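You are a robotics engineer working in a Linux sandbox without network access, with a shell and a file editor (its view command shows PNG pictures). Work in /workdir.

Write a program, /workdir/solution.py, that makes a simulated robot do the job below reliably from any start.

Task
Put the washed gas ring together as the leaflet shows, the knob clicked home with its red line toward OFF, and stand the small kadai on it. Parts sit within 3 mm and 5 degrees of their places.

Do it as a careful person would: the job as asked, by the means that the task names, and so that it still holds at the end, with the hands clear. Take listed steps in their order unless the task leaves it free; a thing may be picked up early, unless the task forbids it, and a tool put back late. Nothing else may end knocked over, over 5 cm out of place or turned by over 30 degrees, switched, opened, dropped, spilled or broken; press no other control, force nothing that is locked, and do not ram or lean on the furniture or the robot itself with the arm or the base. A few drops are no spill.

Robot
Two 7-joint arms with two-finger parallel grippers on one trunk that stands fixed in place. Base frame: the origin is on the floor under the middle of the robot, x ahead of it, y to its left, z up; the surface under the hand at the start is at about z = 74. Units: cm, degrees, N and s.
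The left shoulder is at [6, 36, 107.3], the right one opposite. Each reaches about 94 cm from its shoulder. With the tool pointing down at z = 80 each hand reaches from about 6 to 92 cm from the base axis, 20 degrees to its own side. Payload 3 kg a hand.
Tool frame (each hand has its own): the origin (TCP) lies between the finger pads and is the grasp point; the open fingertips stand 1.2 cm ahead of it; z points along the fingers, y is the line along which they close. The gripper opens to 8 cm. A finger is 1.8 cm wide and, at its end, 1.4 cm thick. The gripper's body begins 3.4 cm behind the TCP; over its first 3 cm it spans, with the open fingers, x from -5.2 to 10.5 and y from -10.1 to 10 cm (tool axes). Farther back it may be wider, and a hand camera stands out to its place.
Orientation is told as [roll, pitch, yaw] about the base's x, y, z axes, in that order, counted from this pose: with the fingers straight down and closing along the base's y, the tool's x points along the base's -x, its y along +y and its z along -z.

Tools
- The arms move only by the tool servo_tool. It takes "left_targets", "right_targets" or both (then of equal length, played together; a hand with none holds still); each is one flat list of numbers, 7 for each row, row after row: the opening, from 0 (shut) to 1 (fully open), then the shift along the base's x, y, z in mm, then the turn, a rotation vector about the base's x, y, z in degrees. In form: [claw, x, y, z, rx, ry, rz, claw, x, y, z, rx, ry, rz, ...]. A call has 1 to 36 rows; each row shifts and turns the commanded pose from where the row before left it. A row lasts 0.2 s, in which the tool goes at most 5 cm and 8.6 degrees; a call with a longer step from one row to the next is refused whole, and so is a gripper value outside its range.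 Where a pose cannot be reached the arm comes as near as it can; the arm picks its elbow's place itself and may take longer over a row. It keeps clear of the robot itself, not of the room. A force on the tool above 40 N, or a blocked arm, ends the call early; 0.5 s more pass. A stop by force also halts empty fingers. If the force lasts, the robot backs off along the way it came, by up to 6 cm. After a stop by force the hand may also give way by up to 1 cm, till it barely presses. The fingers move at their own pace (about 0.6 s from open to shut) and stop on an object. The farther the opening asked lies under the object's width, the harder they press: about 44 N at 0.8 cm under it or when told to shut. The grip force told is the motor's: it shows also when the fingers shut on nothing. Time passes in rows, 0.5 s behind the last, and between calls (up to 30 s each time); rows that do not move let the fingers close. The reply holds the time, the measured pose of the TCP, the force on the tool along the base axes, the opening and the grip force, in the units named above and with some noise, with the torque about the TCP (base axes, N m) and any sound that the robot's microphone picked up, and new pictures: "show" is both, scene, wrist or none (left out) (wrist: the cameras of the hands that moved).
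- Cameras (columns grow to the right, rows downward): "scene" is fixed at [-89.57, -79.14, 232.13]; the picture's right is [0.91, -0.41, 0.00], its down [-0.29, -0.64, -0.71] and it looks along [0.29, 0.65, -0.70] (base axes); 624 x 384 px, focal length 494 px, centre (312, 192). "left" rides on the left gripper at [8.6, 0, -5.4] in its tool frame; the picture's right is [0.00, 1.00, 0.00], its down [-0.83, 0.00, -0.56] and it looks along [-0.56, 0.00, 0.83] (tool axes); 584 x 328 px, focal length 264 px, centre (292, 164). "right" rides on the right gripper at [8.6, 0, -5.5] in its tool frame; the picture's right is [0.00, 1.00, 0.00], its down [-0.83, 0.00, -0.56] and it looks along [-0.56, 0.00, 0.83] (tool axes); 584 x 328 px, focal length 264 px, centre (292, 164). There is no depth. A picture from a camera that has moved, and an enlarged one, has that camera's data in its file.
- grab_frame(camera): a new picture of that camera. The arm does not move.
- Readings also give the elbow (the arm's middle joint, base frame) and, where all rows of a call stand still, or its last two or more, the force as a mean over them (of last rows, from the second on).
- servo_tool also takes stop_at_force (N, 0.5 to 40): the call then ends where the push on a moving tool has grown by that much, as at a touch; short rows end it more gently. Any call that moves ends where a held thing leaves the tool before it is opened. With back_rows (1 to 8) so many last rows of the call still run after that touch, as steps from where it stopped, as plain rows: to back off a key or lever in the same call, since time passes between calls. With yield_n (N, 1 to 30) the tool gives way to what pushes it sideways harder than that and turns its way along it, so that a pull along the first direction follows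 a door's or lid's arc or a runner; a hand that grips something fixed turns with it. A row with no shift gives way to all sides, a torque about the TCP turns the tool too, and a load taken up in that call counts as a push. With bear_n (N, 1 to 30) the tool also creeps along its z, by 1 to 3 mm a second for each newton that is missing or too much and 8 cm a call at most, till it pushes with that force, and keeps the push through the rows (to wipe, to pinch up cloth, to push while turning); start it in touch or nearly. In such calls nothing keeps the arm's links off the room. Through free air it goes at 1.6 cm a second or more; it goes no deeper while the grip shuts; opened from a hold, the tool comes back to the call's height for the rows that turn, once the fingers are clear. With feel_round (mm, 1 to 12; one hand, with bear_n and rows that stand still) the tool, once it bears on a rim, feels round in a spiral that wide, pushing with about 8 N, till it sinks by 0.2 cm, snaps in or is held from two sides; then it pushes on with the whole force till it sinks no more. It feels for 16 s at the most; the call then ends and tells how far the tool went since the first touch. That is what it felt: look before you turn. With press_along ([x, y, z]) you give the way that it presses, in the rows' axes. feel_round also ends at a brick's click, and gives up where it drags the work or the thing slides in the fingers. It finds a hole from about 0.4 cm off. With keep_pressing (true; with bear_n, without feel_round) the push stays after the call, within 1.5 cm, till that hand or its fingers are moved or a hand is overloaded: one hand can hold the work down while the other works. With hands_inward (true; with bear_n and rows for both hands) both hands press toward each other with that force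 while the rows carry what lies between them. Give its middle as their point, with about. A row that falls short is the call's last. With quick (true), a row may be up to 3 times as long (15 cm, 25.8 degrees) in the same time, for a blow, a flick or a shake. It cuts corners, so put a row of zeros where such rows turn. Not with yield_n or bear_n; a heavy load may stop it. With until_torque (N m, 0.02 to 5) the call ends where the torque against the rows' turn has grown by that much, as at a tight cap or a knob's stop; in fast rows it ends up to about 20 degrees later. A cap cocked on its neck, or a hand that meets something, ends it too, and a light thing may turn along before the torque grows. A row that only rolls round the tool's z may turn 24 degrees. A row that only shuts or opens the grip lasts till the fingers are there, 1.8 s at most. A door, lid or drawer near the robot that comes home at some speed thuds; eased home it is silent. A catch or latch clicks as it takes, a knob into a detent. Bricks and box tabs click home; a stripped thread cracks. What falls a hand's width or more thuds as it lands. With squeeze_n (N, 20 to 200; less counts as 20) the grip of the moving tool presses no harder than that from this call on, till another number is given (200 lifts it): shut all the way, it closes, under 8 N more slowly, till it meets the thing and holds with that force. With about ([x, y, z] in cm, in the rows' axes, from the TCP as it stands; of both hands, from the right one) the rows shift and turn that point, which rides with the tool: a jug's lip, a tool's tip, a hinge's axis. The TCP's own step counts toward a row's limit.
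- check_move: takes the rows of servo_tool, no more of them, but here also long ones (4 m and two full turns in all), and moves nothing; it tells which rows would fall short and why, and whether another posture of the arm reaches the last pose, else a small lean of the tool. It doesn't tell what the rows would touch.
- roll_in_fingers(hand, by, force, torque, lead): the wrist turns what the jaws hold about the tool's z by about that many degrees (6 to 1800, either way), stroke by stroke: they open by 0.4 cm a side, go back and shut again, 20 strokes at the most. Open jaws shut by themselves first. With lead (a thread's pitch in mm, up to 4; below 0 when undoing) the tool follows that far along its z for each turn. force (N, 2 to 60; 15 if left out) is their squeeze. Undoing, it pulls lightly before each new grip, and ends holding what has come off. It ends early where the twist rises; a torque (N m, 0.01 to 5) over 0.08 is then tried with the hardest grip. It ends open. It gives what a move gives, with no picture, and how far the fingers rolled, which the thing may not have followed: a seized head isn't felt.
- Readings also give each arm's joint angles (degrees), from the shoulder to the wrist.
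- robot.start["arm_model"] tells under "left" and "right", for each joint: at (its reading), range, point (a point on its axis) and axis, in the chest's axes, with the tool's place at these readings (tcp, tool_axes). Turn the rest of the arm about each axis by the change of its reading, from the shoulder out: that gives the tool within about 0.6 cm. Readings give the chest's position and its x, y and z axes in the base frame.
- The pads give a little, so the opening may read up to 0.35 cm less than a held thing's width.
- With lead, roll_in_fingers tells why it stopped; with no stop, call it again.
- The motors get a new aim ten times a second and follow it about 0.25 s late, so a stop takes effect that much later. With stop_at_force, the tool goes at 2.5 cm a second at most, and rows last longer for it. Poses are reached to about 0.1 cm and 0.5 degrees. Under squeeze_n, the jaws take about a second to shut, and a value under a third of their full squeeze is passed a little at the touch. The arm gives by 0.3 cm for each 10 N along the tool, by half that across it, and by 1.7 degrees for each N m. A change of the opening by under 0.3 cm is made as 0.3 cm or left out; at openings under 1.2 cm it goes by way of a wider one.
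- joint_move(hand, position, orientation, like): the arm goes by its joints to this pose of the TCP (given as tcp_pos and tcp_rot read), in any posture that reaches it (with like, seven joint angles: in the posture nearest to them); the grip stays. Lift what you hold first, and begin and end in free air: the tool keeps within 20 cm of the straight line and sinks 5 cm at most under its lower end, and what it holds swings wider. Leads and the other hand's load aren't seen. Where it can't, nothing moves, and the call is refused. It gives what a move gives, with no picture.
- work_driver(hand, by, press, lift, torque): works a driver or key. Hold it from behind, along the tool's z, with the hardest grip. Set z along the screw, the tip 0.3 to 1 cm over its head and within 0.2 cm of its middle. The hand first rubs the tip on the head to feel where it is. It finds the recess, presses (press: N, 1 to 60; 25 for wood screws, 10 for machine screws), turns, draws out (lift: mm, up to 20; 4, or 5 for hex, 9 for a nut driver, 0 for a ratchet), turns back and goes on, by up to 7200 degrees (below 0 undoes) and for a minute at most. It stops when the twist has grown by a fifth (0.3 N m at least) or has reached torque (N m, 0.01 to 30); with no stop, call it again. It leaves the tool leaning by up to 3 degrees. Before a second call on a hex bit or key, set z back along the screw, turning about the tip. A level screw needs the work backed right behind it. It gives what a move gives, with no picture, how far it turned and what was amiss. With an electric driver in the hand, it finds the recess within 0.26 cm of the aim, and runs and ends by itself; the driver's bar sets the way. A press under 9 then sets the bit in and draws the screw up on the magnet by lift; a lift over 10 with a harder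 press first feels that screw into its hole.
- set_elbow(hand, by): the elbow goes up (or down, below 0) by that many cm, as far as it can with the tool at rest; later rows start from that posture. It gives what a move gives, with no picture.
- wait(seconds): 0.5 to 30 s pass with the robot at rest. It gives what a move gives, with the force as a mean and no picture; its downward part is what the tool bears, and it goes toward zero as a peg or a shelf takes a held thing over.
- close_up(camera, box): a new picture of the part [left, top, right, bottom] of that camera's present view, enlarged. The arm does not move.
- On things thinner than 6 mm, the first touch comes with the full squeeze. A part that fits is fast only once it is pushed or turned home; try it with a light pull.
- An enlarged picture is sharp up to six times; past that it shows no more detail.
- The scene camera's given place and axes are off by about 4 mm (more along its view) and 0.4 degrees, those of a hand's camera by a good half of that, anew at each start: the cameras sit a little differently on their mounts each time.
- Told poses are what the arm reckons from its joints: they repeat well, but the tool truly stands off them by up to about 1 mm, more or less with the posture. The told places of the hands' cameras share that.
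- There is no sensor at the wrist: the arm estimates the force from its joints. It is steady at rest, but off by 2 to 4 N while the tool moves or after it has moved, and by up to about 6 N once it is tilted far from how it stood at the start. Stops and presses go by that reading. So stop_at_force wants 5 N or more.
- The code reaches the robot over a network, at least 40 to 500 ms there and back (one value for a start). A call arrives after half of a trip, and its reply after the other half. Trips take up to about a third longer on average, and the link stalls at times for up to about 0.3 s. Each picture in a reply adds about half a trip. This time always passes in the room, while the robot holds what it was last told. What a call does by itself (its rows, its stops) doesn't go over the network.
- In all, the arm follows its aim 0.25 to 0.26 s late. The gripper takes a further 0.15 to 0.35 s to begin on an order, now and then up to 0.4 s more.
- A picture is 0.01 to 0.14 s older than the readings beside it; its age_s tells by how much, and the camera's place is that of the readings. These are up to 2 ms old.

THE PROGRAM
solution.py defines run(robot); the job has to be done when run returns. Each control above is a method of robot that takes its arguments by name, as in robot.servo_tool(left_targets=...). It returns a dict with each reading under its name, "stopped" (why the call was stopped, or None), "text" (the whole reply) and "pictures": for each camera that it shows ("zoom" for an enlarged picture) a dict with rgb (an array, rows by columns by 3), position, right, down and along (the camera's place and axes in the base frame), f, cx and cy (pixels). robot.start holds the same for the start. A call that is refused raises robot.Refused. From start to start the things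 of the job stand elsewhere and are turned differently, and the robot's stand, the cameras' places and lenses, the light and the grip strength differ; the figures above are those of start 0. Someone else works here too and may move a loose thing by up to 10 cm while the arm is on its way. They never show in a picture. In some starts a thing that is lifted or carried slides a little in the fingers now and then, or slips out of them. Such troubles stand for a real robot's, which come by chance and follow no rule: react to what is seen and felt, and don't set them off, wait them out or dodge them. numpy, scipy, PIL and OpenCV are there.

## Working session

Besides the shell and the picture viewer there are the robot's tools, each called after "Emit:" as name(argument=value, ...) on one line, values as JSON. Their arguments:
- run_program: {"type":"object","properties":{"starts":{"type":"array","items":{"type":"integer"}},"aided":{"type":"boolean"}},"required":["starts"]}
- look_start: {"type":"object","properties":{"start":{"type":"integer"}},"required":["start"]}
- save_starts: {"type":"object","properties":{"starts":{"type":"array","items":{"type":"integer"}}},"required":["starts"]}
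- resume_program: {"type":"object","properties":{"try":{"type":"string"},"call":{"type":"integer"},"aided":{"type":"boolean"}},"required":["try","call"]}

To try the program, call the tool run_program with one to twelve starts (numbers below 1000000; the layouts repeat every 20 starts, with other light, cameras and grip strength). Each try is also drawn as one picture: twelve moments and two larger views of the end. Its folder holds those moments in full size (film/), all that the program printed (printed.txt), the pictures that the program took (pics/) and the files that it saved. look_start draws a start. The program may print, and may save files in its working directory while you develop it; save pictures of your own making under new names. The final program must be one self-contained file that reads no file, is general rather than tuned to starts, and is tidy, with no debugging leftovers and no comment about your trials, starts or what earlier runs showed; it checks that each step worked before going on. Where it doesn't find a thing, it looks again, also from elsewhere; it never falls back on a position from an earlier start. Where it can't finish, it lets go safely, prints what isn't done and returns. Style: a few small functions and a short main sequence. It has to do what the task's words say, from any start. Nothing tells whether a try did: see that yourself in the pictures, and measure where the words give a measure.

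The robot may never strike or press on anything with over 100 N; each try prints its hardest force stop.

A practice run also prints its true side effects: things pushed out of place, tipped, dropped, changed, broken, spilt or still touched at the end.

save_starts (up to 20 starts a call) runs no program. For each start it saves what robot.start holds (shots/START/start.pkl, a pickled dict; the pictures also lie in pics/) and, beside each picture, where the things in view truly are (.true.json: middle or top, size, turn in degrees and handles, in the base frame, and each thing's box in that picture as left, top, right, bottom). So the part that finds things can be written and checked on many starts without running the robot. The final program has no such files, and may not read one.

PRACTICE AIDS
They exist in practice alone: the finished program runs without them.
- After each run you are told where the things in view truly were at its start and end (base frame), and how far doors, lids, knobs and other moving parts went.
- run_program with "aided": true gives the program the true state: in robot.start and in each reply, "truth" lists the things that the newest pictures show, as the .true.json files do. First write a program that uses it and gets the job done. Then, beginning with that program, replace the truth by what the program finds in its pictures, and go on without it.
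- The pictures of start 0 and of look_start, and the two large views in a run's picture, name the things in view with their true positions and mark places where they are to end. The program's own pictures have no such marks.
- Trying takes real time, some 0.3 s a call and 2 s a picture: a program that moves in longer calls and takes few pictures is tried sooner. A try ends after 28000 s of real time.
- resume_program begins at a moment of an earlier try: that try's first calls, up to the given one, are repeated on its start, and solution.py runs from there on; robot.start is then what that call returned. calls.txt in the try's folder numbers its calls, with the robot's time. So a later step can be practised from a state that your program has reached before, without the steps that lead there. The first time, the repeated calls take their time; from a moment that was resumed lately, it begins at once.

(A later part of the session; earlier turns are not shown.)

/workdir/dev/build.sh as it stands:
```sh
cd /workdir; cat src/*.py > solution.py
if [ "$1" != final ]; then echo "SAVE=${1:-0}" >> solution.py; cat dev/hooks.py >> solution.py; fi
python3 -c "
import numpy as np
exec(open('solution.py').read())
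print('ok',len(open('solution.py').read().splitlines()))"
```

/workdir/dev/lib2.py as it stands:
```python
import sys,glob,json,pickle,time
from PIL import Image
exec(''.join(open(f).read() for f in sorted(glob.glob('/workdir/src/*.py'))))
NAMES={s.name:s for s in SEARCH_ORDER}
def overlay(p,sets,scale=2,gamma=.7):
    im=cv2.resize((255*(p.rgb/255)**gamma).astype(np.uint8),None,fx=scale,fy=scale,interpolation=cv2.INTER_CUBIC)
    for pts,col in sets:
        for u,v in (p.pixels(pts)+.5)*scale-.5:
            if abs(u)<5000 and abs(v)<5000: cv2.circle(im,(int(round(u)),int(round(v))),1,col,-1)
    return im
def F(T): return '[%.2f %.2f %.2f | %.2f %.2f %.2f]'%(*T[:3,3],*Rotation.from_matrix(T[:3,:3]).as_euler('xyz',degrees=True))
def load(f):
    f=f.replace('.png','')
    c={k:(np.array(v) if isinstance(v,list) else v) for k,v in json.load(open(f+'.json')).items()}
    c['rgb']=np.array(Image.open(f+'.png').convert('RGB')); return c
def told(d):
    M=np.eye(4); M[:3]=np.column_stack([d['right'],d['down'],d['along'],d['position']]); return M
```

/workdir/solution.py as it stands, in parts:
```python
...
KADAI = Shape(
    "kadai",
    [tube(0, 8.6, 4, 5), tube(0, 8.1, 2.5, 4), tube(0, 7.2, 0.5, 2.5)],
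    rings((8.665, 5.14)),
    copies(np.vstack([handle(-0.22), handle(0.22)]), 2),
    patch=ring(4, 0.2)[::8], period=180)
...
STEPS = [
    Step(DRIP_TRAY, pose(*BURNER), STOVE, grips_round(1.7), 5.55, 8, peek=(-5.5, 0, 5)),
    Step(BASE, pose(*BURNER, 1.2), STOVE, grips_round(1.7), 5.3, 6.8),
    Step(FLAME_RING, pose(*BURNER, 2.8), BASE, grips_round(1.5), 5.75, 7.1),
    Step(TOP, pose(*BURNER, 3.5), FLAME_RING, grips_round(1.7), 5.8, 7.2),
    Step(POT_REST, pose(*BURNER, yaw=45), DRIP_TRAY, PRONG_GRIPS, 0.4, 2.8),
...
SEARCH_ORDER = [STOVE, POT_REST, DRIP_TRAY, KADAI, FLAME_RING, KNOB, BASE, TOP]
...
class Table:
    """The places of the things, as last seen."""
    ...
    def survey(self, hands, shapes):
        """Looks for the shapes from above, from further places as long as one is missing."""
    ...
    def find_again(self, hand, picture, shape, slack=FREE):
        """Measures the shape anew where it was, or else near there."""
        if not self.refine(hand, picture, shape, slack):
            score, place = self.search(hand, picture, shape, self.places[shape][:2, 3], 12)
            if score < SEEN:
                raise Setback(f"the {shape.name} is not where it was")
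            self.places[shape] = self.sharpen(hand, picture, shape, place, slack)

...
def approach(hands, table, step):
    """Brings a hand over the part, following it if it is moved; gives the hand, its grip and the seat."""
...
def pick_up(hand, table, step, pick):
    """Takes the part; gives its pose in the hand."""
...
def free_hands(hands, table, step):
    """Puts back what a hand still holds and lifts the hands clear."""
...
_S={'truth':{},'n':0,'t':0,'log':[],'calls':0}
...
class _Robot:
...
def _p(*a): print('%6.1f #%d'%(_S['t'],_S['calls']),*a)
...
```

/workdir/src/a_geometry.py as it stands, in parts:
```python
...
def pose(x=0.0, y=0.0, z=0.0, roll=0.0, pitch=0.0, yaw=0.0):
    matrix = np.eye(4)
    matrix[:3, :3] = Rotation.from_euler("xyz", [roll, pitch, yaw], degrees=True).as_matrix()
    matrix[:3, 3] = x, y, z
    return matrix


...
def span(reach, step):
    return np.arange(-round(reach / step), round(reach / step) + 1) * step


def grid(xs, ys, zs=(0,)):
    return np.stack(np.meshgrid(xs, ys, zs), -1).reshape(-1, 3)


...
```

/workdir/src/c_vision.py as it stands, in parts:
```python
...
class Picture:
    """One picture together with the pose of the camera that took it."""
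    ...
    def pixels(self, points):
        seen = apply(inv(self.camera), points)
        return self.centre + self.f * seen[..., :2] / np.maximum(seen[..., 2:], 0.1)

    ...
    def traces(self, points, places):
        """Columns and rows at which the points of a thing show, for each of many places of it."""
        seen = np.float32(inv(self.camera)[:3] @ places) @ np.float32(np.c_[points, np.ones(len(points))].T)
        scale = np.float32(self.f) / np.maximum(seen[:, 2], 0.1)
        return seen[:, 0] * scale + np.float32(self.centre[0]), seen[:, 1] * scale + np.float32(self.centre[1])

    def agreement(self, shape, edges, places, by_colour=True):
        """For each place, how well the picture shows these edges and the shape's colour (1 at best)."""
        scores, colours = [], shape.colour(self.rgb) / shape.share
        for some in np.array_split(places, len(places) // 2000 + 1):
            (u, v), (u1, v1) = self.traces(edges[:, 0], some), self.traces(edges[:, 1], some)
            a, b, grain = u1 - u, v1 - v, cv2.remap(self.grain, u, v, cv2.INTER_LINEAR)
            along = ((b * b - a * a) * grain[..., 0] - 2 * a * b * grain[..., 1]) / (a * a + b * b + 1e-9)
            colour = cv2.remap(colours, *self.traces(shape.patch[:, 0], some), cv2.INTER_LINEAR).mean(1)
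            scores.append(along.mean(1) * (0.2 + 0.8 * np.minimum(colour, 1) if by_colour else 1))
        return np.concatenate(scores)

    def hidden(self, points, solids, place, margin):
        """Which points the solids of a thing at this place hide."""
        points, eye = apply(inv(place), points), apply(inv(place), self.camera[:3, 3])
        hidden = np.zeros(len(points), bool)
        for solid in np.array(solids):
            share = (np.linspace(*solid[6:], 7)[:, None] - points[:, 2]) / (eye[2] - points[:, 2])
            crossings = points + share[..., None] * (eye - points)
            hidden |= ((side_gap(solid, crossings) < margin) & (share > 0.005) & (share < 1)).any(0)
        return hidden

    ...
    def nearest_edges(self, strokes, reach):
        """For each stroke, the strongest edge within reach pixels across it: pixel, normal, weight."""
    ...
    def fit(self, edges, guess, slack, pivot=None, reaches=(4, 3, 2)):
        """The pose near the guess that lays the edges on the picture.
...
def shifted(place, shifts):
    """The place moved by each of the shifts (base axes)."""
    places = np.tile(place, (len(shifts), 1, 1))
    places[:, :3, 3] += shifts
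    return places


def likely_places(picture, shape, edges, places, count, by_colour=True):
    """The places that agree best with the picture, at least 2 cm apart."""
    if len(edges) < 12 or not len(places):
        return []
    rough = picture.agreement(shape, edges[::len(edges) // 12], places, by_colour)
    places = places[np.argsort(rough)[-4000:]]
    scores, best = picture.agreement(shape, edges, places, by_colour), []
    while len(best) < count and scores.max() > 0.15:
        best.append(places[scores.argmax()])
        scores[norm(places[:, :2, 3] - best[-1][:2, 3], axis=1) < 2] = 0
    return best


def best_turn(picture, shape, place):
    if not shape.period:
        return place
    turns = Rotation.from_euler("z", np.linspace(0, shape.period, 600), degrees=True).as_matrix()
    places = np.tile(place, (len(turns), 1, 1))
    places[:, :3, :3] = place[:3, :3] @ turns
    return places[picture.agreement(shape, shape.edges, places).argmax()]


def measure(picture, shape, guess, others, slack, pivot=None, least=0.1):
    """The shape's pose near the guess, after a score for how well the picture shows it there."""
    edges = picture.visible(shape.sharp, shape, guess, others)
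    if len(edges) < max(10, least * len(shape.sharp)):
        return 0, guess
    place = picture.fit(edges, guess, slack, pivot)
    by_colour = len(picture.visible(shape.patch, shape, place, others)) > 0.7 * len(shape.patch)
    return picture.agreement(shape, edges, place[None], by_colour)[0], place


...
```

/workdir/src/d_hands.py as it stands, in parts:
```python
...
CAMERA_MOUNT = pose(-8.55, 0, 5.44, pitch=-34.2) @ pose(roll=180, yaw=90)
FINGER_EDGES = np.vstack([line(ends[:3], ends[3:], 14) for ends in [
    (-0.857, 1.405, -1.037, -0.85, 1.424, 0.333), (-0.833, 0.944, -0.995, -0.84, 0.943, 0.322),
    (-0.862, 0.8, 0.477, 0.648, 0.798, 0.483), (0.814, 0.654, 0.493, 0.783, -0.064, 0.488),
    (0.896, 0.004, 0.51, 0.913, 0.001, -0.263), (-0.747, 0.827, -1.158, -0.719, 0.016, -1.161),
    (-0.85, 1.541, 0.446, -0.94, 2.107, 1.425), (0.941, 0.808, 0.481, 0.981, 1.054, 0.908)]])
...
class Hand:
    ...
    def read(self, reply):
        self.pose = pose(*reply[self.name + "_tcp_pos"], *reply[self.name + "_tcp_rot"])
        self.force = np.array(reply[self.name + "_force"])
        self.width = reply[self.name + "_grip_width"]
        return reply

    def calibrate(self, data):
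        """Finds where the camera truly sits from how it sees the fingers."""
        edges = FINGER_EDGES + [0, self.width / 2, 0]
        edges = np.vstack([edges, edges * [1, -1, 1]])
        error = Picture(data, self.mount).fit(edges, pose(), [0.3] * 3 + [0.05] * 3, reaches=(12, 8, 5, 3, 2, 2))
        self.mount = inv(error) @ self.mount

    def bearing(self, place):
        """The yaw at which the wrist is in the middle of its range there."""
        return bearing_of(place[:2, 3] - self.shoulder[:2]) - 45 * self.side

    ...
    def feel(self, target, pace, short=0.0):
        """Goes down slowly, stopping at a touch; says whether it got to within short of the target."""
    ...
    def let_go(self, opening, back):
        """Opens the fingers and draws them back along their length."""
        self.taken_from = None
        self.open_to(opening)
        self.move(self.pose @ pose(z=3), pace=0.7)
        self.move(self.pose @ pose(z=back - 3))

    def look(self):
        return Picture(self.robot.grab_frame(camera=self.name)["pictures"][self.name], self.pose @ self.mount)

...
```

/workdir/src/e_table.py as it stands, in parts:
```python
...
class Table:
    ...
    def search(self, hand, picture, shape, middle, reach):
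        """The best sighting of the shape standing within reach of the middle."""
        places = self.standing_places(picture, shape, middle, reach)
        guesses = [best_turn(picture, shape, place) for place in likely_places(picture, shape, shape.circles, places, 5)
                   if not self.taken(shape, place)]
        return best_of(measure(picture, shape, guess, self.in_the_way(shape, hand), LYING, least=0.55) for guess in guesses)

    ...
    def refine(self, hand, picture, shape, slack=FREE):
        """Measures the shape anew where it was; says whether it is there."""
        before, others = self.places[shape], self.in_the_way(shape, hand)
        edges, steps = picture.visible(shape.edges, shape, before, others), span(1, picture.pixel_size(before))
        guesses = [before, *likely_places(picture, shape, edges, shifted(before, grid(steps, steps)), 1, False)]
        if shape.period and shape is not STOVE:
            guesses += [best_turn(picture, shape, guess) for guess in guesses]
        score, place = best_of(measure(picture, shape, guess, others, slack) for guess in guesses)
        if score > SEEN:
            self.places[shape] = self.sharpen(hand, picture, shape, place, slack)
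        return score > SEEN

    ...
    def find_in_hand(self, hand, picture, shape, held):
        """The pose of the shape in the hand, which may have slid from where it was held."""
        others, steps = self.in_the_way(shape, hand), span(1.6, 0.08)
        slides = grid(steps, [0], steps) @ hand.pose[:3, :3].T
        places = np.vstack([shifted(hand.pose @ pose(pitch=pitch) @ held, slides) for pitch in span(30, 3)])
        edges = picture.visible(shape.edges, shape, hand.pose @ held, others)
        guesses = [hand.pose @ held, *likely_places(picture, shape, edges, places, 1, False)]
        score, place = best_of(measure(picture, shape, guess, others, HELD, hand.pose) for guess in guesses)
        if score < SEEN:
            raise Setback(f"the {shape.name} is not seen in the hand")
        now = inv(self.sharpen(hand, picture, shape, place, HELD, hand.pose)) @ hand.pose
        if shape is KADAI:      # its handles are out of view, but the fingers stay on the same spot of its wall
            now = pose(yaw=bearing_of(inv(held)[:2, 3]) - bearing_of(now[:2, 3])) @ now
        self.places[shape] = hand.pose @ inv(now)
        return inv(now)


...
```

View /workdir/pics/a.png

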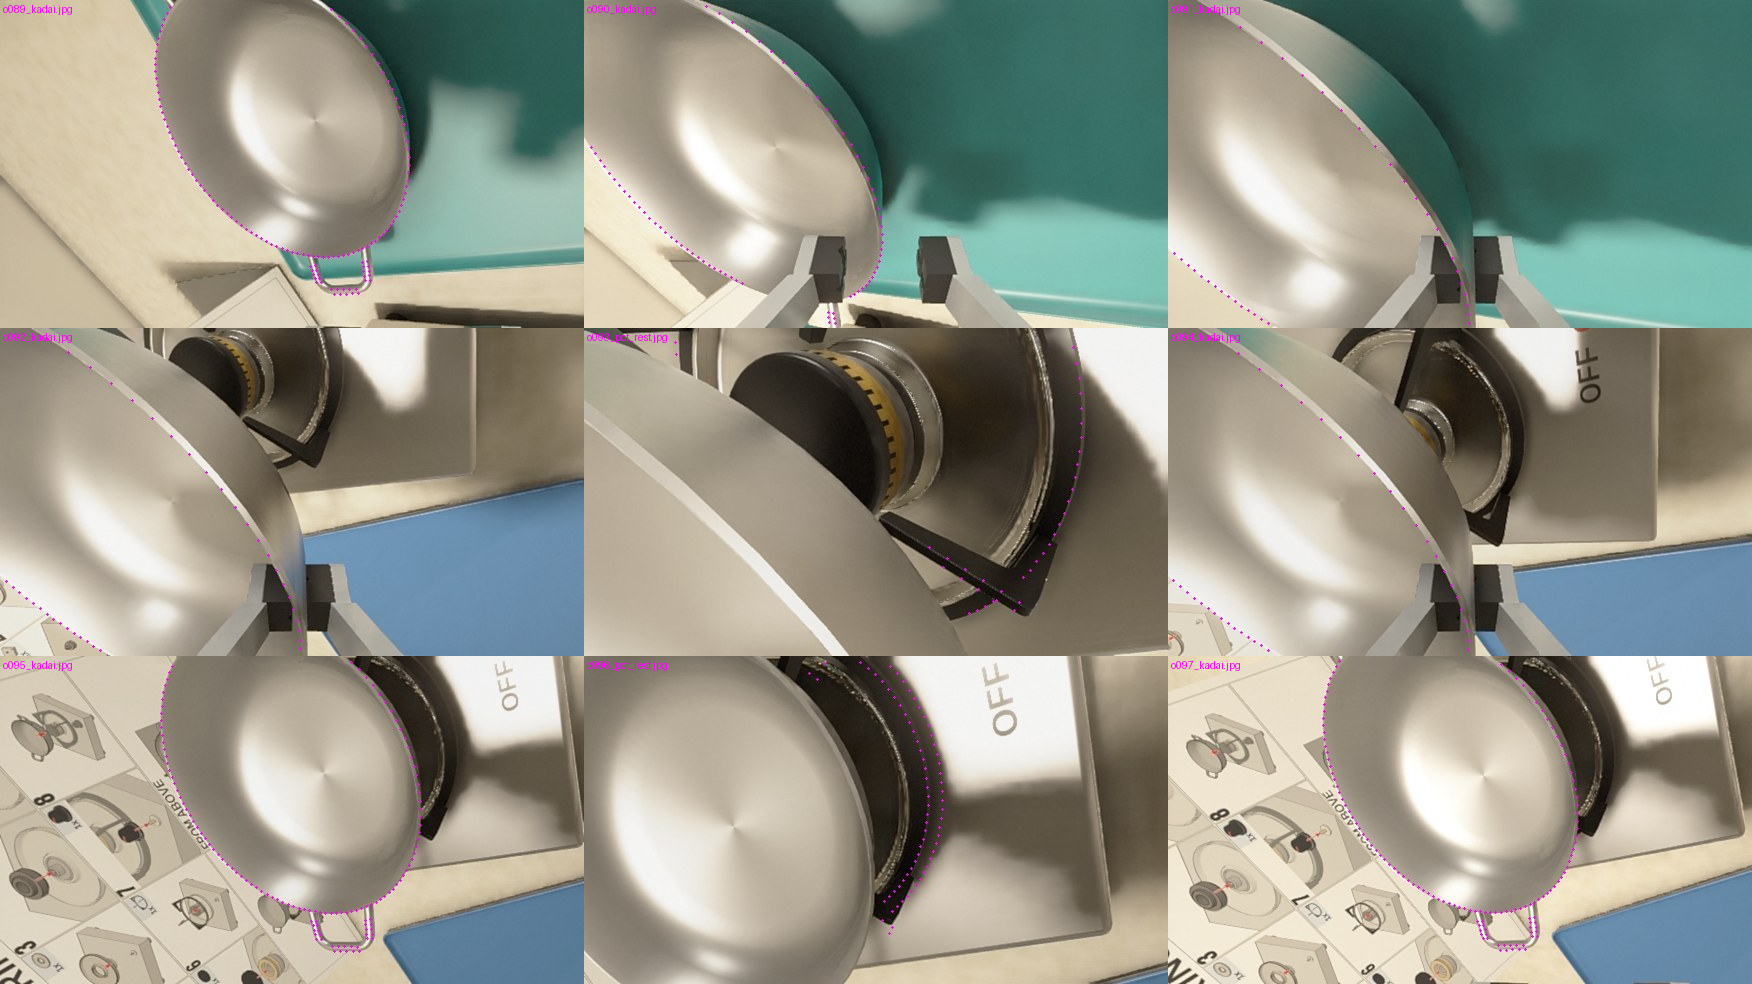

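```bash
cd /workdir && python3 - <<'EOF'
import re
p='src/c_vision.py'; s=open(p).read()
old=s[s.index('    def agreement('):s.index('    def hidden(')]
new='''    def agreement(self, edges, places, shape=None):
        """For each place, how well the picture shows these edges, and the shape's colour if given (1 at best)."""
        scores, colours = [], shape and shape.colour(self.rgb) / shape.share
        for some in np.array_split(places, len(places) // 2000 + 1):
            (u, v), (u1, v1) = self.traces(edges[:, 0], some), self.traces(edges[:, 1], some)
            a, b, grain = u1 - u, v1 - v, cv2.remap(self.grain, u, v, cv2.INTER_LINEAR)
            score = (((b * b - a * a) * grain[..., 0] - 2 * a * b * grain[..., 1]) / (a * a + b * b + 1e-9)).mean(1)
            if shape:
                colour = cv2.remap(colours, *self.traces(shape.patch[:, 0], some), cv2.INTER_LINEAR).mean(1)
                score *= 0.2 + 0.8 * np.minimum(colour, 1)
            scores.append(score)
        return np.concatenate(scores)

'''
s=s.replace(old,new)
s=s.replace('''def likely_places(picture, shape, edges, places, count, by_colour=True):''','''def likely_places(picture, edges, places, count=1, shape=None):''')
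s=s.replace('picture.agreement(shape, edges[::len(edges) // 12], places, by_colour)','picture.agreement(edges[::len(edges) // 12], places, shape)')
s=s.replace('picture.agreement(shape, edges, places, by_colour), []','picture.agreement(edges, places, shape), []')
s=s.replace('picture.agreement(shape, shape.edges, places).argmax()','picture.agreement(shape.edges, places, shape).argmax()')
s=s.replace('picture.agreement(shape, edges, place[None], by_colour)[0]','picture.agreement(edges, place[None], shape if by_colour else None)[0]')
open(p,'w').write(s)
p='src/e_table.py'; s=open(p).read()
s=s.replace('likely_places(picture, shape, shape.circles, places, 5)','likely_places(picture, shape.circles, places, 5, shape)')
s=s.replace('likely_places(picture, shape, edges, shifted(before, grid(steps, steps)), 1, False)','likely_places(picture, edges, shifted(before, grid(steps, steps)))')
s=s.replace('likely_places(picture, shape, edges, places, 1, False)','likely_places(picture, edges, places)')
open(p,'w').write(s)
p='src/d_hands.py'; s=open(p).read()
old=s[s.index('        error = Picture(data, self.mount).fit'):s.index('    def bearing(')]
new='''        picture, shifts = Picture(data, self.mount), grid(span(0.8, 0.05), span(0.8, 0.05), span(1, 0.1))
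        places = shifted(pose(), shifts @ self.mount[:3, :3].T)
        guess = places[picture.agreement(edges, places).argmax()]
        self.mount = inv(picture.fit(edges, guess, [0.3] * 3 + [0.05] * 3)) @ self.mount

'''
s=s.replace(old,new); open(p,'w').write(s)
EOF
cat > dev/c1.py <<'EOF'
exec(open('dev/lib2.py').read())
class R: pass
for s in sorted(int(x.split('/')[-1]) for x in glob.glob('shots/*')):
    r=R(); r.start=st=pickle.load(open(f'shots/{s}/start.pkl','rb')); out=''
    for h in('left','right'):
        t=time.time(); H=Hand(r,h); t=time.time()-t
        edges = FINGER_EDGES + [0, H.width/ 2, 0]; edges = np.vstack([edges, edges * [1, -1, 1]])
        p=Picture(st['pictures'][h],H.mount)
        found,n,wt=p.nearest_edges(edges,2)
        miss=((p.pixels(edges[:,0])-found)*n).sum(1)
        out+=' %s %s good %.2f sc %.2f t%.1f'%(h[0],(inv(CAMERA_MOUNT)@H.mount)[:3,3].round(2),((abs(miss)<.5)&(wt>.3)).mean(),p.agreement(edges,pose()[None])[0],t)
    print(s,out)
EOF
python3 dev/c1.py
```

```text
0  l [-0.25 -0.09  0.61] good 0.87 sc 0.80 t0.1 r [ 0.    0.06 -0.21] good 0.91 sc 0.85 t0.1
1  l [-0.14  0.01  0.5 ] good 0.88 sc 0.85 t0.1 r [ 0.05 -0.18  0.46] good 0.79 sc 0.79 t0.1
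2  l [-0.09 -0.31 -0.38] good 0.79 sc 0.81 t0.1 r [-0.05  0.18  0.21] good 0.88 sc 0.78 t0.1
3  l [-0.02 -0.27 -0.3 ] good 0.82 sc 0.78 t0.1 r [-0.22  0.13  0.22] good 0.70 sc 0.81 t0.1
4  l [-0.17 -0.31 -0.2 ] good 0.63 sc 0.80 t0.1 r [ 0.03 -0.3  -0.01] good 0.73 sc 0.80 t0.1
5  l [ 0.03  0.22 -0.08] good 0.94 sc 0.83 t0.1 r [-0.23  0.18  0.33] good 0.80 sc 0.77 t0.1
6  l [-0.05 -0.07  0.02] good 0.95 sc 0.84 t0.1 r [0.07 0.13 0.19] good 0.70 sc 0.80 t0.1
7  l [ 0.07 -0.01  0.26] good 0.94 sc 0.80 t0.1 r [-0.22  0.07  0.  ] good 0.88 sc 0.77 t0.1
8  l [-0.21 -0.16 -0.23] good 0.94 sc 0.83 t0.1 r [0.13 0.08 0.34] good 0.90 sc 0.80 t0.1
9  l [ 0.03  0.   -0.23] good 0.75 sc 0.82 t0.1 r [ 0.12 -0.3   0.41] good 0.71 sc 0.73 t0.1
10  l [ 0.18 -0.05 -0.21] good 0.79 sc 0.86 t0.1 r [ 0.02  0.19 -0.09] good 0.63 sc 0.82 t0.1
11  l [-0.04 -0.19 -0.09] good 0.84 sc 0.87 t0.1 r [-0.06 -0.08  0.34] good 0.93 sc 0.81 t0.1
12  l [ 0.03 -0.05  0.2 ] good 0.79 sc 0.87 t0.1 r [-0.09 -0.04  0.19] good 0.95 sc 0.80 t0.1
13  l [ 0.15 -0.1   0.11] good 0.97 sc 0.87 t0.1 r [ 0.06 -0.07  0.39] good 0.70 sc 0.85 t0.1
14  l [-0.18  0.19 -0.14] good 0.57 sc 0.84 t0.1 r [ 0.05 -0.1   0.22] good 0.92 sc 0.82 t0.1
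15  l [-0.22 -0.21  0.36] good 0.87 sc 0.81 t0.1 r [ 0.02 -0.   -0.56] good 0.86 sc 0.79 t0.1
16  l [-0.07 -0.03  0.24] good 0.79 sc 0.89 t0.1 r [-0.26 -0.03 -0.32] good 0.98 sc 0.86 t0.1
17  l [-0.03 -0.14 -0.29] good 0.69 sc 0.83 t0.1 r [ 0.09 -0.15 -0.06] good 0.68 sc 0.83 t0.1
18  l [ 0.19 -0.34 -0.41] good 0.84 sc 0.85 t0.1 r [-0.   -0.12  0.23] good 0.88 sc 0.82 t0.1
19  l [-0.11 -0.06  0.43] good 0.91 sc 0.81 t0.1 r [0.06 0.22 0.61] good 0.90 sc 0.82 t0.1
```

```bash
cd /workdir && sed -i 's/self.mount = inv(picture.fit(edges, guess, \[0.3\] \* 3 + \[0.05\] \* 3)) @ self.mount/self.mount = inv(picture.fit(edges, guess, (0.3, 0.3, 0.3, 0.05, 0.05, 0.5), self.mount)) @ self.mount/' src/d_hands.py && sed -i 's/(inv(CAMERA_MOUNT)@H.mount)\[:3,3\].round(2)/F(inv(CAMERA_MOUNT)@H.mount)/' dev/c1.py && python3 dev/c1.py
cat > dev/e8.py <<'EOF'
def run(robot):
    robot=_Robot(robot)
    hands, table = [Hand(robot, "left"), Hand(robot, "right")], Table()
    table.survey(hands, SEARCH_ORDER)
    step=STEPS[-1]
    for a in [-11.25,-33.75,11.25,33.75,-56.25,0,-22.5,-15,-7.5]:
        step.grips=[pose(yaw=side + a) @ pose(0, 7.97, 3.5, roll=-19) @ pose(yaw=flip) for side,flip in product((90,270),(0,180))]
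        try:
            _p('=== a',a)
            hand, pick, seat = approach(hands, table, step)
            held = pick_up(hand, table, step, pick)
            hand.feel(hand.taken_from,0.2)
            hand.let_go(step.opening, step.hover)
            table.find_again(hand,hand.look(),KADAI)
        except Setback: free_hands(hands,table,step)
    pickle.dump(_S['log'],open('log.pkl','wb'))
    print(' '*1500)
EOF
sh dev/build.sh 1; cat dev/e8.py >> solution.py
```

```text
0  l [-0.25 -0.09 0.61 | -0.01 0.00 -0.08] good 0.88 sc 0.80 t0.1 r [0.00 0.06 -0.21 | -0.01 0.00 0.01] good 0.91 sc 0.85 t0.1
1  l [-0.16 0.01 0.50 | -0.01 0.00 -0.19] good 0.91 sc 0.85 t0.1 r [0.06 -0.18 0.46 | -0.01 -0.00 0.15] good 0.87 sc 0.79 t0.1
2  l [-0.07 -0.31 -0.38 | -0.00 -0.00 0.18] good 0.82 sc 0.81 t0.1 r [-0.04 0.18 0.21 | 0.01 0.00 0.07] good 0.88 sc 0.78 t0.1
3  l [-0.00 -0.27 -0.31 | -0.00 -0.00 0.20] good 0.84 sc 0.79 t0.1 r [-0.24 0.13 0.22 | -0.00 -0.00 -0.19] good 0.81 sc 0.82 t0.1
4  l [-0.16 -0.31 -0.20 | -0.00 0.00 0.08] good 0.63 sc 0.80 t0.1 r [0.03 -0.30 -0.00 | 0.00 0.00 -0.02] good 0.75 sc 0.80 t0.1
5  l [0.04 0.22 -0.08 | -0.00 0.00 0.15] good 0.96 sc 0.83 t0.1 r [-0.23 0.18 0.33 | 0.00 -0.00 -0.01] good 0.81 sc 0.77 t0.1
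6  l [-0.06 -0.07 0.02 | -0.00 -0.00 -0.16] good 0.96 sc 0.85 t0.1 r [0.08 0.14 0.19 | 0.00 0.00 0.11] good 0.66 sc 0.80 t0.1
7  l [0.05 -0.01 0.26 | -0.00 -0.00 -0.12] good 0.94 sc 0.81 t0.1 r [-0.22 0.07 0.00 | -0.00 -0.00 0.04] good 0.89 sc 0.77 t0.1
8  l [-0.21 -0.16 -0.23 | -0.00 -0.00 0.02] good 0.94 sc 0.83 t0.1 r [0.13 0.08 0.34 | -0.00 0.00 -0.00] good 0.90 sc 0.80 t0.1
9  l [0.05 0.00 -0.23 | -0.00 -0.00 0.14] good 0.77 sc 0.82 t0.1 r [0.10 -0.30 0.40 | -0.00 -0.00 -0.25] good 0.81 sc 0.74 t0.1
10  l [0.18 -0.05 -0.21 | 0.00 -0.00 0.06] good 0.80 sc 0.86 t0.1 r [0.03 0.19 -0.09 | 0.00 -0.00 0.05] good 0.64 sc 0.82 t0.1
11  l [-0.05 -0.19 -0.09 | -0.01 0.00 -0.10] good 0.86 sc 0.87 t0.1 r [-0.05 -0.08 0.34 | -0.00 0.00 0.02] good 0.92 sc 0.81 t0.1
12  l [0.03 -0.05 0.20 | -0.00 -0.00 -0.02] good 0.79 sc 0.87 t0.1 r [-0.07 -0.04 0.19 | 0.00 0.00 0.16] good 0.94 sc 0.80 t0.1
13  l [0.16 -0.10 0.11 | -0.00 -0.00 0.13] good 0.98 sc 0.87 t0.1 r [0.07 -0.07 0.39 | -0.00 0.00 0.13] good 0.71 sc 0.85 t0.1
14  l [-0.19 0.19 -0.14 | -0.00 -0.00 -0.03] good 0.55 sc 0.83 t0.1 r [0.04 -0.10 0.22 | -0.00 0.00 -0.08] good 0.92 sc 0.82 t0.1
15  l [-0.24 -0.21 0.36 | -0.01 -0.00 -0.25] good 0.93 sc 0.82 t0.1 r [0.03 -0.00 -0.56 | 0.01 -0.00 0.11] good 0.87 sc 0.79 t0.1
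16  l [-0.08 -0.03 0.24 | -0.01 -0.00 -0.08] good 0.81 sc 0.89 t0.1 r [-0.26 -0.03 -0.32 | -0.00 0.00 -0.04] good 0.98 sc 0.86 t0.1
17  l [-0.05 -0.14 -0.30 | -0.00 -0.00 -0.21] good 0.76 sc 0.83 t0.1 r [0.07 -0.15 -0.06 | -0.00 0.00 -0.17] good 0.69 sc 0.83 t0.1
18  l [0.19 -0.34 -0.41 | 0.00 -0.00 0.03] good 0.84 sc 0.85 t0.1 r [0.01 -0.12 0.23 | 0.00 0.00 0.12] good 0.89 sc 0.82 t0.1
19  l [-0.10 -0.06 0.43 | 0.00 0.00 0.14] good 0.92 sc 0.81 t0.1 r [0.05 0.22 0.61 | 0.00 0.00 -0.10] good 0.91 sc 0.82 t0.1
ok 909
```

Emit:
run_program(starts=[3,1], aided=true)

```text
start 3: the program ran to its end; ended at 218 s after 168 calls; force stops 0; side effects: none; picture: runs/015_start3/film.png
truly, at the start (base frame, cm): single gas ring middle [53.4, 12.6, 78.2], turned -100.0 degrees; round drip tray middle [41.9, 51.2, 75.0], turned -88.0 degrees; grey burner base middle [44.9, -7.7, 75.5], turned -17.0 degrees; brass flame ring middle [38.8, -16.2, 75.0], turned 180.0 degrees; black burner top middle [46.1, -21.6, 75.1], turned -94.0 degrees; four prong pot rest middle [60.2, 51.1, 77.4], turned -95.0 degrees; small aluminium kadai middle [59.8, -19.5, 77.5], turned -94.0 degrees; black gas ring knob middle [46.8, -28.3, 75.6], turned -90.0 degrees; gas ring leaflet middle [82.7, 13.0, 87.3], turned -90.0 degrees; teal drying tray middle [51.8, -18.9, 74.6], turned -94.0 degrees; blue drying tray middle [51.3, 46.2, 74.6], turned -88.0 degrees
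truly, at the end (base frame, cm): single gas ring middle [53.4, 12.6, 78.2], turned -100.0 degrees; round drip tray middle [41.9, 51.2, 75.0], turned -88.0 degrees; grey burner base middle [44.9, -7.7, 75.5], turned -17.0 degrees; brass flame ring middle [38.8, -16.3, 75.0], turned 180.0 degrees; black burner top middle [46.1, -21.6, 75.1], turned -94.0 degrees; four prong pot rest middle [60.2, 51.1, 77.4], turned -95.0 degrees; small aluminium kadai middle [58.5, -19.4, 77.5], turned -96.0 degrees; teal drying tray middle [51.8, -18.9, 74.6], turned -94.0 degrees; blue drying tray middle [51.3, 46.2, 74.6], turned -88.0 degrees; yellow napkin middle [71.1, -45.9, 74.6], its own corners [[63.7, -45.8, 74.1], [53.4, -55.4, 74.2], [72.1, -39.7, 74.2], [90.5, -39.3, 74.9]], 54% lying open
71.9]  err [-0.04 -0.11 -0.12] yaw 0.9 truetilt 0
 196.5 #150 === a -7.5
 196.5 #151 grip kadai right [50.68 -17.77 77.78 | -19.0 -0.0 74.4] seat [55.91 12.04 85.99 | -0.0 0.0 170.3] clear 1.2
 198.6 #154    see r o041 kadai score 0.83 vis 0.71 [58.33 -19.91 74.31 | 0.3 -0.4 171.4]  err [-0.07 -0.11 -0.09] yaw 0.4 truetilt 0
 200.9 #157    see r o042 kadai score 0.86 vis 0.37 [58.44 -19.74 74.27 | -0.3 -0.2 171.4]  err [ 0.04  0.06 -0.13] yaw 0.4 truetilt 0
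 206.3 #159    open 0 w 0.29 F [-0.7 -0.8  1.5]
 208.3 #162    see r o043 kadai score 0.56 vis 0.24 [58.48 -19.74 75.78 | 4.0 -0.7 170.4]  err [ 0.18 -0.44 -0.22] yaw -4.6 truetilt 1
 208.3 #162    held [0.25 -6.37 -6.34 | -0.1 -19.7 101.6] was [-0.00 -6.39 -5.87 | -2.0 -19.1 98.0] w 0.29
 211.6 #163    feel off [ 0.02 -0.04  0.06] F [-0.8 -0.3 -3. ]
 213.2 #164    open 2.8 w 2.79 F [-0.7  0.4 -0.3]
 217.3 #168    see r o044 kadai score 0.63 vis 0.70 [57.65 -20.30 75.39 | 2.9 -2.2 175.1]  err [-0.85 -0.9   0.99] yaw 1.1 truetilt 0

start 1: the program ran to its end; ended at 219 s after 177 calls; force stops 0; side effects: none; picture: runs/015_start1/film.png
truly, at the start (base frame, cm): single gas ring middle [52.9, 17.3, 78.2], turned 92.0 degrees; round drip tray middle [35.8, 53.9, 75.0], turned -91.0 degrees; grey burner base middle [40.6, -2.6, 75.5], turned 111.0 degrees; brass flame ring middle [34.9, -10.8, 75.0], turned -88.0 degrees; black burner top middle [42.1, -16.6, 75.1], turned -88.0 degrees; four prong pot rest middle [52.5, 44.9, 77.4], turned -91.0 degrees; small aluminium kadai middle [55.9, -9.6, 77.5], turned -90.0 degrees; black gas ring knob middle [37.2, -25.2, 75.6], turned -12.0 degrees; gas ring leaflet middle [78.0, 18.0, 87.3], turned -90.0 degrees; teal drying tray middle [47.5, -13.2, 74.6], turned -88.0 degrees; blue drying tray middle [45.0, 48.6, 74.6], turned -91.0 degrees; yellow napkin middle [66.1, -41.0, 74.6], its own corners [[58.6, -40.8, 74.1], [48.4, -50.4, 74.2], [67.1, -34.8, 74.2], [85.5, -34.3, 74.9]], 54% lying open
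truly, at the end (base frame, cm): single gas ring middle [52.9, 17.3, 78.2], turned 92.0 degrees; round drip tray middle [35.8, 53.9, 75.0], turned -91.0 degrees; grey burner base middle [40.6, -2.6, 75.5], turned 111.0 degrees; brass flame ring middle [34.9, -10.8, 75.0], turned -88.0 degrees; black burner top middle [42.1, -16.6, 75.1], turned -88.0 degrees; four prong pot rest middle [52.5, 44.9, 77.4], turned -91.0 degrees; small aluminium kadai middle [54.3, -10.2, 77.5], turned -95.0 degrees; black gas ring knob middle [37.2, -25.2, 75.6], turned -12.0 degrees; teal drying tray middle [47.5, -13.2, 74.6], turned -88.0 degrees; blue drying tray middle [45.0, 48.6, 74.6], turned -91.0 degrees; yellow napkin middle [66.1, -41.0, 74.6], its own corners [[58.6, -40.8, 74.1], [48.4, -50.4, 74.2], [67.1, -34.8, 74.2], [85.5, -34.3, 74.9]], 54% lying open; gas ring leaflet middle [78.0, 18.0, 87.3], turned -90.0 degrees
.03] yaw 0.4 truetilt 0
 199.9 #158    open 0 w 0.3 F [0.4 2.1 1. ]
 201.9 #161    see r o038 kadai score 0.56 vis 0.22 [54.63 -10.06 75.71 | 0.1 -1.1 178.3]  err [ 0.33  0.04 -0.39] yaw 3.3 truetilt 1
 201.9 #161    held [-0.14 -6.39 -6.55 | -4.8 -19.2 105.4] was [-0.05 -6.42 -5.99 | -5.3 -19.0 105.8] w 0.3
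 206.2 #163    open 2.8 w 2.77 F [-1.3 -0.1 -0.5]
 210.0 #167    see r o039 kadai score 0.47 vis 0.67 [53.59 -11.07 75.58 | 2.4 -0.9 175.6]  err [-0.71 -0.87  1.18] yaw 0.6 truetilt 0
 210.0 #167 === a -7.5
 210.0 #168 grip kadai right [45.79 -9.42 79.08 | -19.0 0.0 78.1] seat [50.11 17.20 86.00 | 0.0 -0.0 -177.1] clear 2.0
 211.7 #171    see r o040 kadai score 0.54 vis 0.73 [53.63 -11.09 75.40 | 2.9 -1.3 175.2]  err [-0.67 -0.89  1.  ] yaw 0.2 truetilt 0
 213.9 #174    see r o041 kadai score 0.53 vis 0.34 [53.49 -11.92 75.37 | 3.6 -1.7 175.2]  err [-0.81 -1.72  0.97] yaw 0.2 truetilt 0
 213.9 #174 SETBACK the kadai has been moved
 215.3 #175    open 2.8 w 2.77 F [-2.1  0.7 -1.1]
```

```bash
cd /workdir && for s in 3 1; do grep -E "===|open 0|see r|SETB" runs/015_start$s/printed.txt | sed -e 's/^ *[0-9.]* #[0-9]* *//' -e 's/see r //;s/kadai score //;s/truetilt/tt/' | cut -c1-130; done
```

```text
=== a -11.25
o001 0.81 vis 0.71 [59.64 -19.61 74.32 | 0.4 -0.6 175.4]  err [-0.16 -0.11 -0.08] yaw -0.6 tt 0
o002 0.85 vis 0.37 [59.79 -19.38 74.27 | -0.3 -0.1 175.4]  err [-0.01  0.12 -0.13] yaw -0.6 tt 0
open 0 w 0.29 F [0.1 0.3 0.9]
o003 0.60 vis 0.21 [59.76 -19.29 76.22 | -1.1 -0.1 175.4]  err [ 0.26  0.21 -0.08] yaw 0.4 tt 1
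o005 0.81 vis 0.71 [59.42 -19.54 74.28 | 0.4 -0.5 175.9]  err [-0.08 -0.14 -0.12] yaw 0.9 tt 0
=== a -33.75
o006 0.81 vis 0.74 [59.40 -19.49 74.31 | 0.3 -0.6 175.2]  err [-0.1  -0.09 -0.09] yaw 0.2 tt 0
o007 0.84 vis 0.40 [59.53 -19.39 74.29 | -0.0 -0.4 175.7]  err [ 0.03  0.01 -0.11] yaw 0.7 tt 0
open 0 w 0.29 F [ 0.  -0.1  0.7]
o008 0.72 vis 0.19 [59.19 -19.53 76.39 | -0.1 -0.7 175.1]  err [-0.11 -0.23  0.09] yaw 0.1 tt 0
o010 0.80 vis 0.74 [59.36 -19.40 74.33 | 0.3 -0.6 175.0]  err [-0.14 -0.1  -0.07] yaw 0.0 tt 0
=== a 11.25
o011 0.81 vis 0.71 [59.37 -19.47 74.37 | 0.4 -0.6 175.2]  err [-0.13 -0.17 -0.03] yaw 0.2 tt 0
o012 0.81 vis 0.43 [59.45 -19.33 74.31 | 0.2 -0.3 176.0]  err [-0.05 -0.03 -0.09] yaw 1.0 tt 0
open 0 w 0.29 F [ 1.3 -0.5  1.9]
o013 0.62 vis 0.21 [59.25 -19.57 76.24 | 0.1 -0.4 176.0]  err [ 0.15 -0.17  0.04] yaw 1.0 tt 0
o015 0.80 vis 0.71 [59.28 -19.36 74.33 | 0.3 -0.5 175.4]  err [-0.12 -0.16 -0.07] yaw -0.6 tt 0
=== a 33.75
o016 0.82 vis 0.75 [59.34 -19.40 74.39 | 0.7 -0.2 176.4]  err [-0.06 -0.2  -0.01] yaw 0.4 tt 0
o017 0.82 vis 0.59 [59.35 -19.13 74.28 | 0.3 0.4 -4.9]  err [-0.05  0.07 -0.12] yaw -0.9 tt 0
open 0 w 0.29 F [ 0.9 -0.5  1.8]
o018 0.58 vis 0.32 [59.37 -19.50 76.39 | 0.8 0.2 176.9]  err [ 0.17 -0.2   0.09] yaw 0.9 tt 1
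o020 0.81 vis 0.75 [59.15 -19.42 74.38 | 0.4 -0.2 176.4]  err [-0.05 -0.12 -0.02] yaw 0.4 tt 0
=== a -56.25
o021 0.80 vis 0.85 [59.09 -19.48 74.49 | 0.7 -0.1 177.0]  err [-0.11 -0.18  0.09] yaw 1.0 tt 0
o022 0.78 vis 0.68 [58.99 -19.39 74.46 | -0.2 1.0 -3.4]  err [-0.21 -0.09  0.06] yaw 0.6 tt 0
open 0 w 0.29 F [ 0.3 -1.3  0.5]
o023 0.67 vis 0.44 [59.33 -19.23 76.32 | -1.0 1.8 177.0]  err [0.13 0.27 0.02] yaw 0.0 tt 1
o025 0.77 vis 0.83 [59.04 -19.66 74.51 | 0.7 0.0 176.5]  err [-0.06 -0.26  0.11] yaw -0.5 tt 0
=== a 0
o026 0.81 vis 0.72 [59.00 -19.56 74.35 | 0.4 -0.5 177.8]  err [-0.1  -0.16 -0.05] yaw 0.8 tt 0
o027 0.79 vis 0.42 [59.07 -19.37 74.28 | 0.0 -0.2 178.0]  err [-0.03  0.03 -0.12] yaw 1.0 tt 0
open 0 w 0.44 F [1.3 1.  1.6]
o028 0.62 vis 0.20 [59.16 -19.38 76.21 | -1.8 -0.0 177.5]  err [0.26 0.32 0.01] yaw 2.5 tt 1
o030 0.81 vis 0.70 [58.83 -19.68 74.33 | 0.3 -0.2 176.3]  err [-0.07 -0.08 -0.07] yaw 0.3 tt 0
=== a -22.5
o031 0.81 vis 0.71 [58.75 -19.65 74.34 | 0.4 -0.6 175.4]  err [-0.15 -0.05 -0.06] yaw -0.6 tt 0
o032 0.87 vis 0.40 [58.84 -19.56 74.30 | -0.0 -0.4 175.6]  err [-0.06  0.04 -0.1 ] yaw -0.4 tt 0
open 0 w 0.44 F [0.  0.4 1.2]
o033 0.77 vis 0.19 [58.88 -19.42 76.35 | -0.2 0.3 176.5]  err [0.18 0.18 0.05] yaw 1.5 tt 1
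o035 0.81 vis 0.71 [58.70 -19.69 74.31 | 0.4 -0.5 175.3]  err [-0.1  -0.09 -0.09] yaw 0.3 tt 0
=== a -15
o036 0.82 vis 0.71 [58.69 -19.73 74.35 | 0.4 -0.5 174.9]  err [-0.11 -0.13 -0.05] yaw -0.1 tt 0
o037 0.86 vis 0.39 [58.82 -19.52 74.29 | -0.3 -0.2 175.4]  err [ 0.02  0.08 -0.11] yaw 0.4 tt 0
open 0 w 0.29 F [0.5 0.8 0.2]
o038 0.67 vis 0.19 [58.75 -19.75 76.13 | -2.3 0.4 175.3]  err [0.35 0.25 0.03] yaw 4.3 tt 1
o040 0.83 vis 0.69 [58.36 -19.91 74.28 | 0.2 -0.2 171.9]  err [-0.04 -0.11 -0.12] yaw 0.9 tt 0
=== a -7.5
o041 0.83 vis 0.71 [58.33 -19.91 74.31 | 0.3 -0.4 171.4]  err [-0.07 -0.11 -0.09] yaw 0.4 tt 0
o042 0.86 vis 0.37 [58.44 -19.74 74.27 | -0.3 -0.2 171.4]  err [ 0.04  0.06 -0.13] yaw 0.4 tt 0
open 0 w 0.29 F [-0.7 -0.8  1.5]
o043 0.56 vis 0.24 [58.48 -19.74 75.78 | 4.0 -0.7 170.4]  err [ 0.18 -0.44 -0.22] yaw -4.6 tt 1
o044 0.63 vis 0.70 [57.65 -20.30 75.39 | 2.9 -2.2 175.1]  err [-0.85 -0.9   0.99] yaw 1.1 tt 0
=== a -11.25
o001 0.78 vis 0.71 [55.71 -9.68 74.38 | -0.1 0.7 -0.1]  err [-0.19 -0.08 -0.02] yaw -0.1 tt 0
o002 0.78 vis 0.36 [55.88 -9.63 74.37 | 0.1 -0.2 -0.1]  err [-0.02 -0.03 -0.03] yaw -0.1 tt 0
open 0 w 0.3 F [-0.7  0.9  1. ]
o003 0.51 vis 0.23 [55.90 -9.88 75.59 | -2.2 1.1 -1.1]  err [ 0.4  -0.28 -0.71] yaw -1.1 tt 1
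o004 0.57 vis 0.70 [55.04 -10.15 75.13 | -2.6 1.2 -0.5]  err [-0.56 -0.75  0.73] yaw -0.5 tt 0
=== a -33.75
o005 0.58 vis 0.80 [55.16 -9.76 74.67 | -1.4 1.2 -1.1]  err [-0.44 -0.36  0.27] yaw -1.1 tt 0
o006 0.76 vis 0.78 [55.46 -9.47 74.37 | 0.1 0.3 -0.1]  err [-0.14 -0.07 -0.03] yaw -0.1 tt 0
o007 0.77 vis 0.77 [55.47 -9.54 74.31 | 0.0 0.3 -0.3]  err [-0.13 -0.14 -0.09] yaw -0.3 tt 0
o008 0.79 vis 0.37 [55.60 -9.55 74.36 | -0.2 -0.3 0.5]  err [ 0.   -0.15 -0.04] yaw 0.5 tt 0
open 0 w 0.3 F [-0.7  0.7  1.3]
o009 0.69 vis 0.17 [55.62 -9.34 76.33 | 0.2 -0.8 0.9]  err [0.32 0.06 0.03] yaw 0.9 tt 1
o011 0.77 vis 0.75 [55.34 -9.38 74.36 | 0.2 0.4 1.4]  err [-0.16 -0.08 -0.04] yaw 2.4 tt 0
=== a 11.25
o012 0.79 vis 0.72 [55.36 -9.47 74.37 | 0.2 -0.5 178.8]  err [-0.14 -0.17 -0.03] yaw -0.2 tt 0
o013 0.80 vis 0.72 [55.35 -9.52 74.36 | 0.3 -0.5 178.8]  err [-0.15 -0.22 -0.04] yaw -0.2 tt 0
o014 0.79 vis 0.44 [55.46 -9.34 74.28 | 0.2 0.2 -0.4]  err [-0.04 -0.04 -0.12] yaw 0.6 tt 0
open 0 w 0.3 F [-0.6  1.2  0.7]
SETBACK the kadai is not seen in the hand
=== a 33.75
open 0 w 0.3 F [0.8 0.3 1.4]
=== a -56.25
o020 0.78 vis 0.89 [55.05 -9.49 74.36 | -0.4 -0.2 179.2]  err [-0.05  0.11 -0.04] yaw 0.2 tt 0
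o021 0.77 vis 0.68 [55.03 -9.54 74.39 | 0.2 0.2 -1.1]  err [-0.07  0.06 -0.01] yaw -0.1 tt 0
open 0 w 0.3 F [-1.2 -0.2  2.6]
o022 0.61 vis 0.40 [55.00 -9.45 76.37 | -0.9 -0.8 179.6]  err [-0.1   0.25  0.17] yaw 0.6 tt 1
o024 0.78 vis 0.86 [55.11 -9.71 74.37 | -0.4 -0.1 178.5]  err [ 0.01  0.09 -0.03] yaw -0.5 tt 0
=== a 0
o025 0.81 vis 0.72 [54.99 -9.91 74.38 | 0.1 -0.6 178.9]  err [-0.11 -0.11 -0.02] yaw -0.1 tt 0
o026 0.80 vis 0.38 [55.13 -9.78 74.36 | -0.3 0.3 -179.7]  err [ 0.03  0.02 -0.04] yaw 1.3 tt 0
open 0 w 0.44 F [-1.7  0.   0.1]
o027 0.67 vis 0.17 [55.01 -9.74 76.35 | -0.0 -0.2 179.7]  err [ 0.11 -0.04  0.05] yaw -0.3 tt 0
o029 0.80 vis 0.72 [54.81 -9.85 74.36 | 0.1 -0.5 179.1]  err [-0.09 -0.15 -0.04] yaw -0.9 tt 0
=== a -22.5
o030 0.76 vis 0.72 [54.64 -9.94 74.41 | -0.3 -0.8 179.4]  err [-0.26 -0.24  0.01] yaw -0.6 tt 0
o031 0.82 vis 0.36 [54.93 -9.83 74.36 | 0.0 0.2 177.9]  err [ 0.03 -0.13 -0.04] yaw -2.1 tt 0
open 0 w 0.44 F [-1.7  0.6  0.8]
o032 0.68 vis 0.17 [54.78 -9.73 76.33 | -0.5 0.3 -179.8]  err [0.18 0.07 0.03] yaw 1.2 tt 0
o034 0.77 vis 0.71 [54.53 -9.92 74.40 | 0.0 0.6 0.5]  err [-0.17 -0.12 -0.  ] yaw 1.5 tt 0
=== a -15
o035 0.76 vis 0.72 [54.56 -9.95 74.38 | -0.0 -0.6 178.4]  err [-0.14 -0.15 -0.02] yaw -0.6 tt 0
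o036 0.76 vis 0.72 [54.53 -9.94 74.40 | -0.0 -0.7 178.5]  err [-0.17 -0.14 -0.  ] yaw -0.5 tt 0
o037 0.80 vis 0.36 [54.70 -9.94 74.37 | 0.1 0.1 179.4]  err [-0.   -0.14 -0.03] yaw 0.4 tt 0
open 0 w 0.3 F [0.4 2.1 1. ]
o038 0.56 vis 0.22 [54.63 -10.06 75.71 | 0.1 -1.1 178.3]  err [ 0.33  0.04 -0.39] yaw 3.3 tt 1
o039 0.47 vis 0.67 [53.59 -11.07 75.58 | 2.4 -0.9 175.6]  err [-0.71 -0.87  1.18] yaw 0.6 tt 0
=== a -7.5
o040 0.54 vis 0.73 [53.63 -11.09 75.40 | 2.9 -1.3 175.2]  err [-0.67 -0.89  1.  ] yaw 0.2 tt 0
o041 0.53 vis 0.34 [53.49 -11.92 75.37 | 3.6 -1.7 175.2]  err [-0.81 -1.72  0.97] yaw 0.2 tt 0
SETBACK the kadai has been moved
```

```bash
cd /workdir && cat > dev/k1.py <<'EOF'
exec(open('dev/lib2.py').read())
ims=[]
for run,idx in (('015_start3',[2,7,17,22]),('015_start1',[2,8])):
    L=pickle.load(open(f'runs/{run}/log.pkl','rb'))
    for i in idx:
        e=L[i]; p=Picture(e['full'],e['camera'])
        ims.append(overlay(p,[],2,1.0)[:,:860])
Image.fromarray(np.vstack([np.hstack(ims[i:i+2]) for i in (0,2,4)])).resize((1376,1574)).save('pics/a.png')
EOF
python3 dev/k1.py
```

```text
(no output)
```

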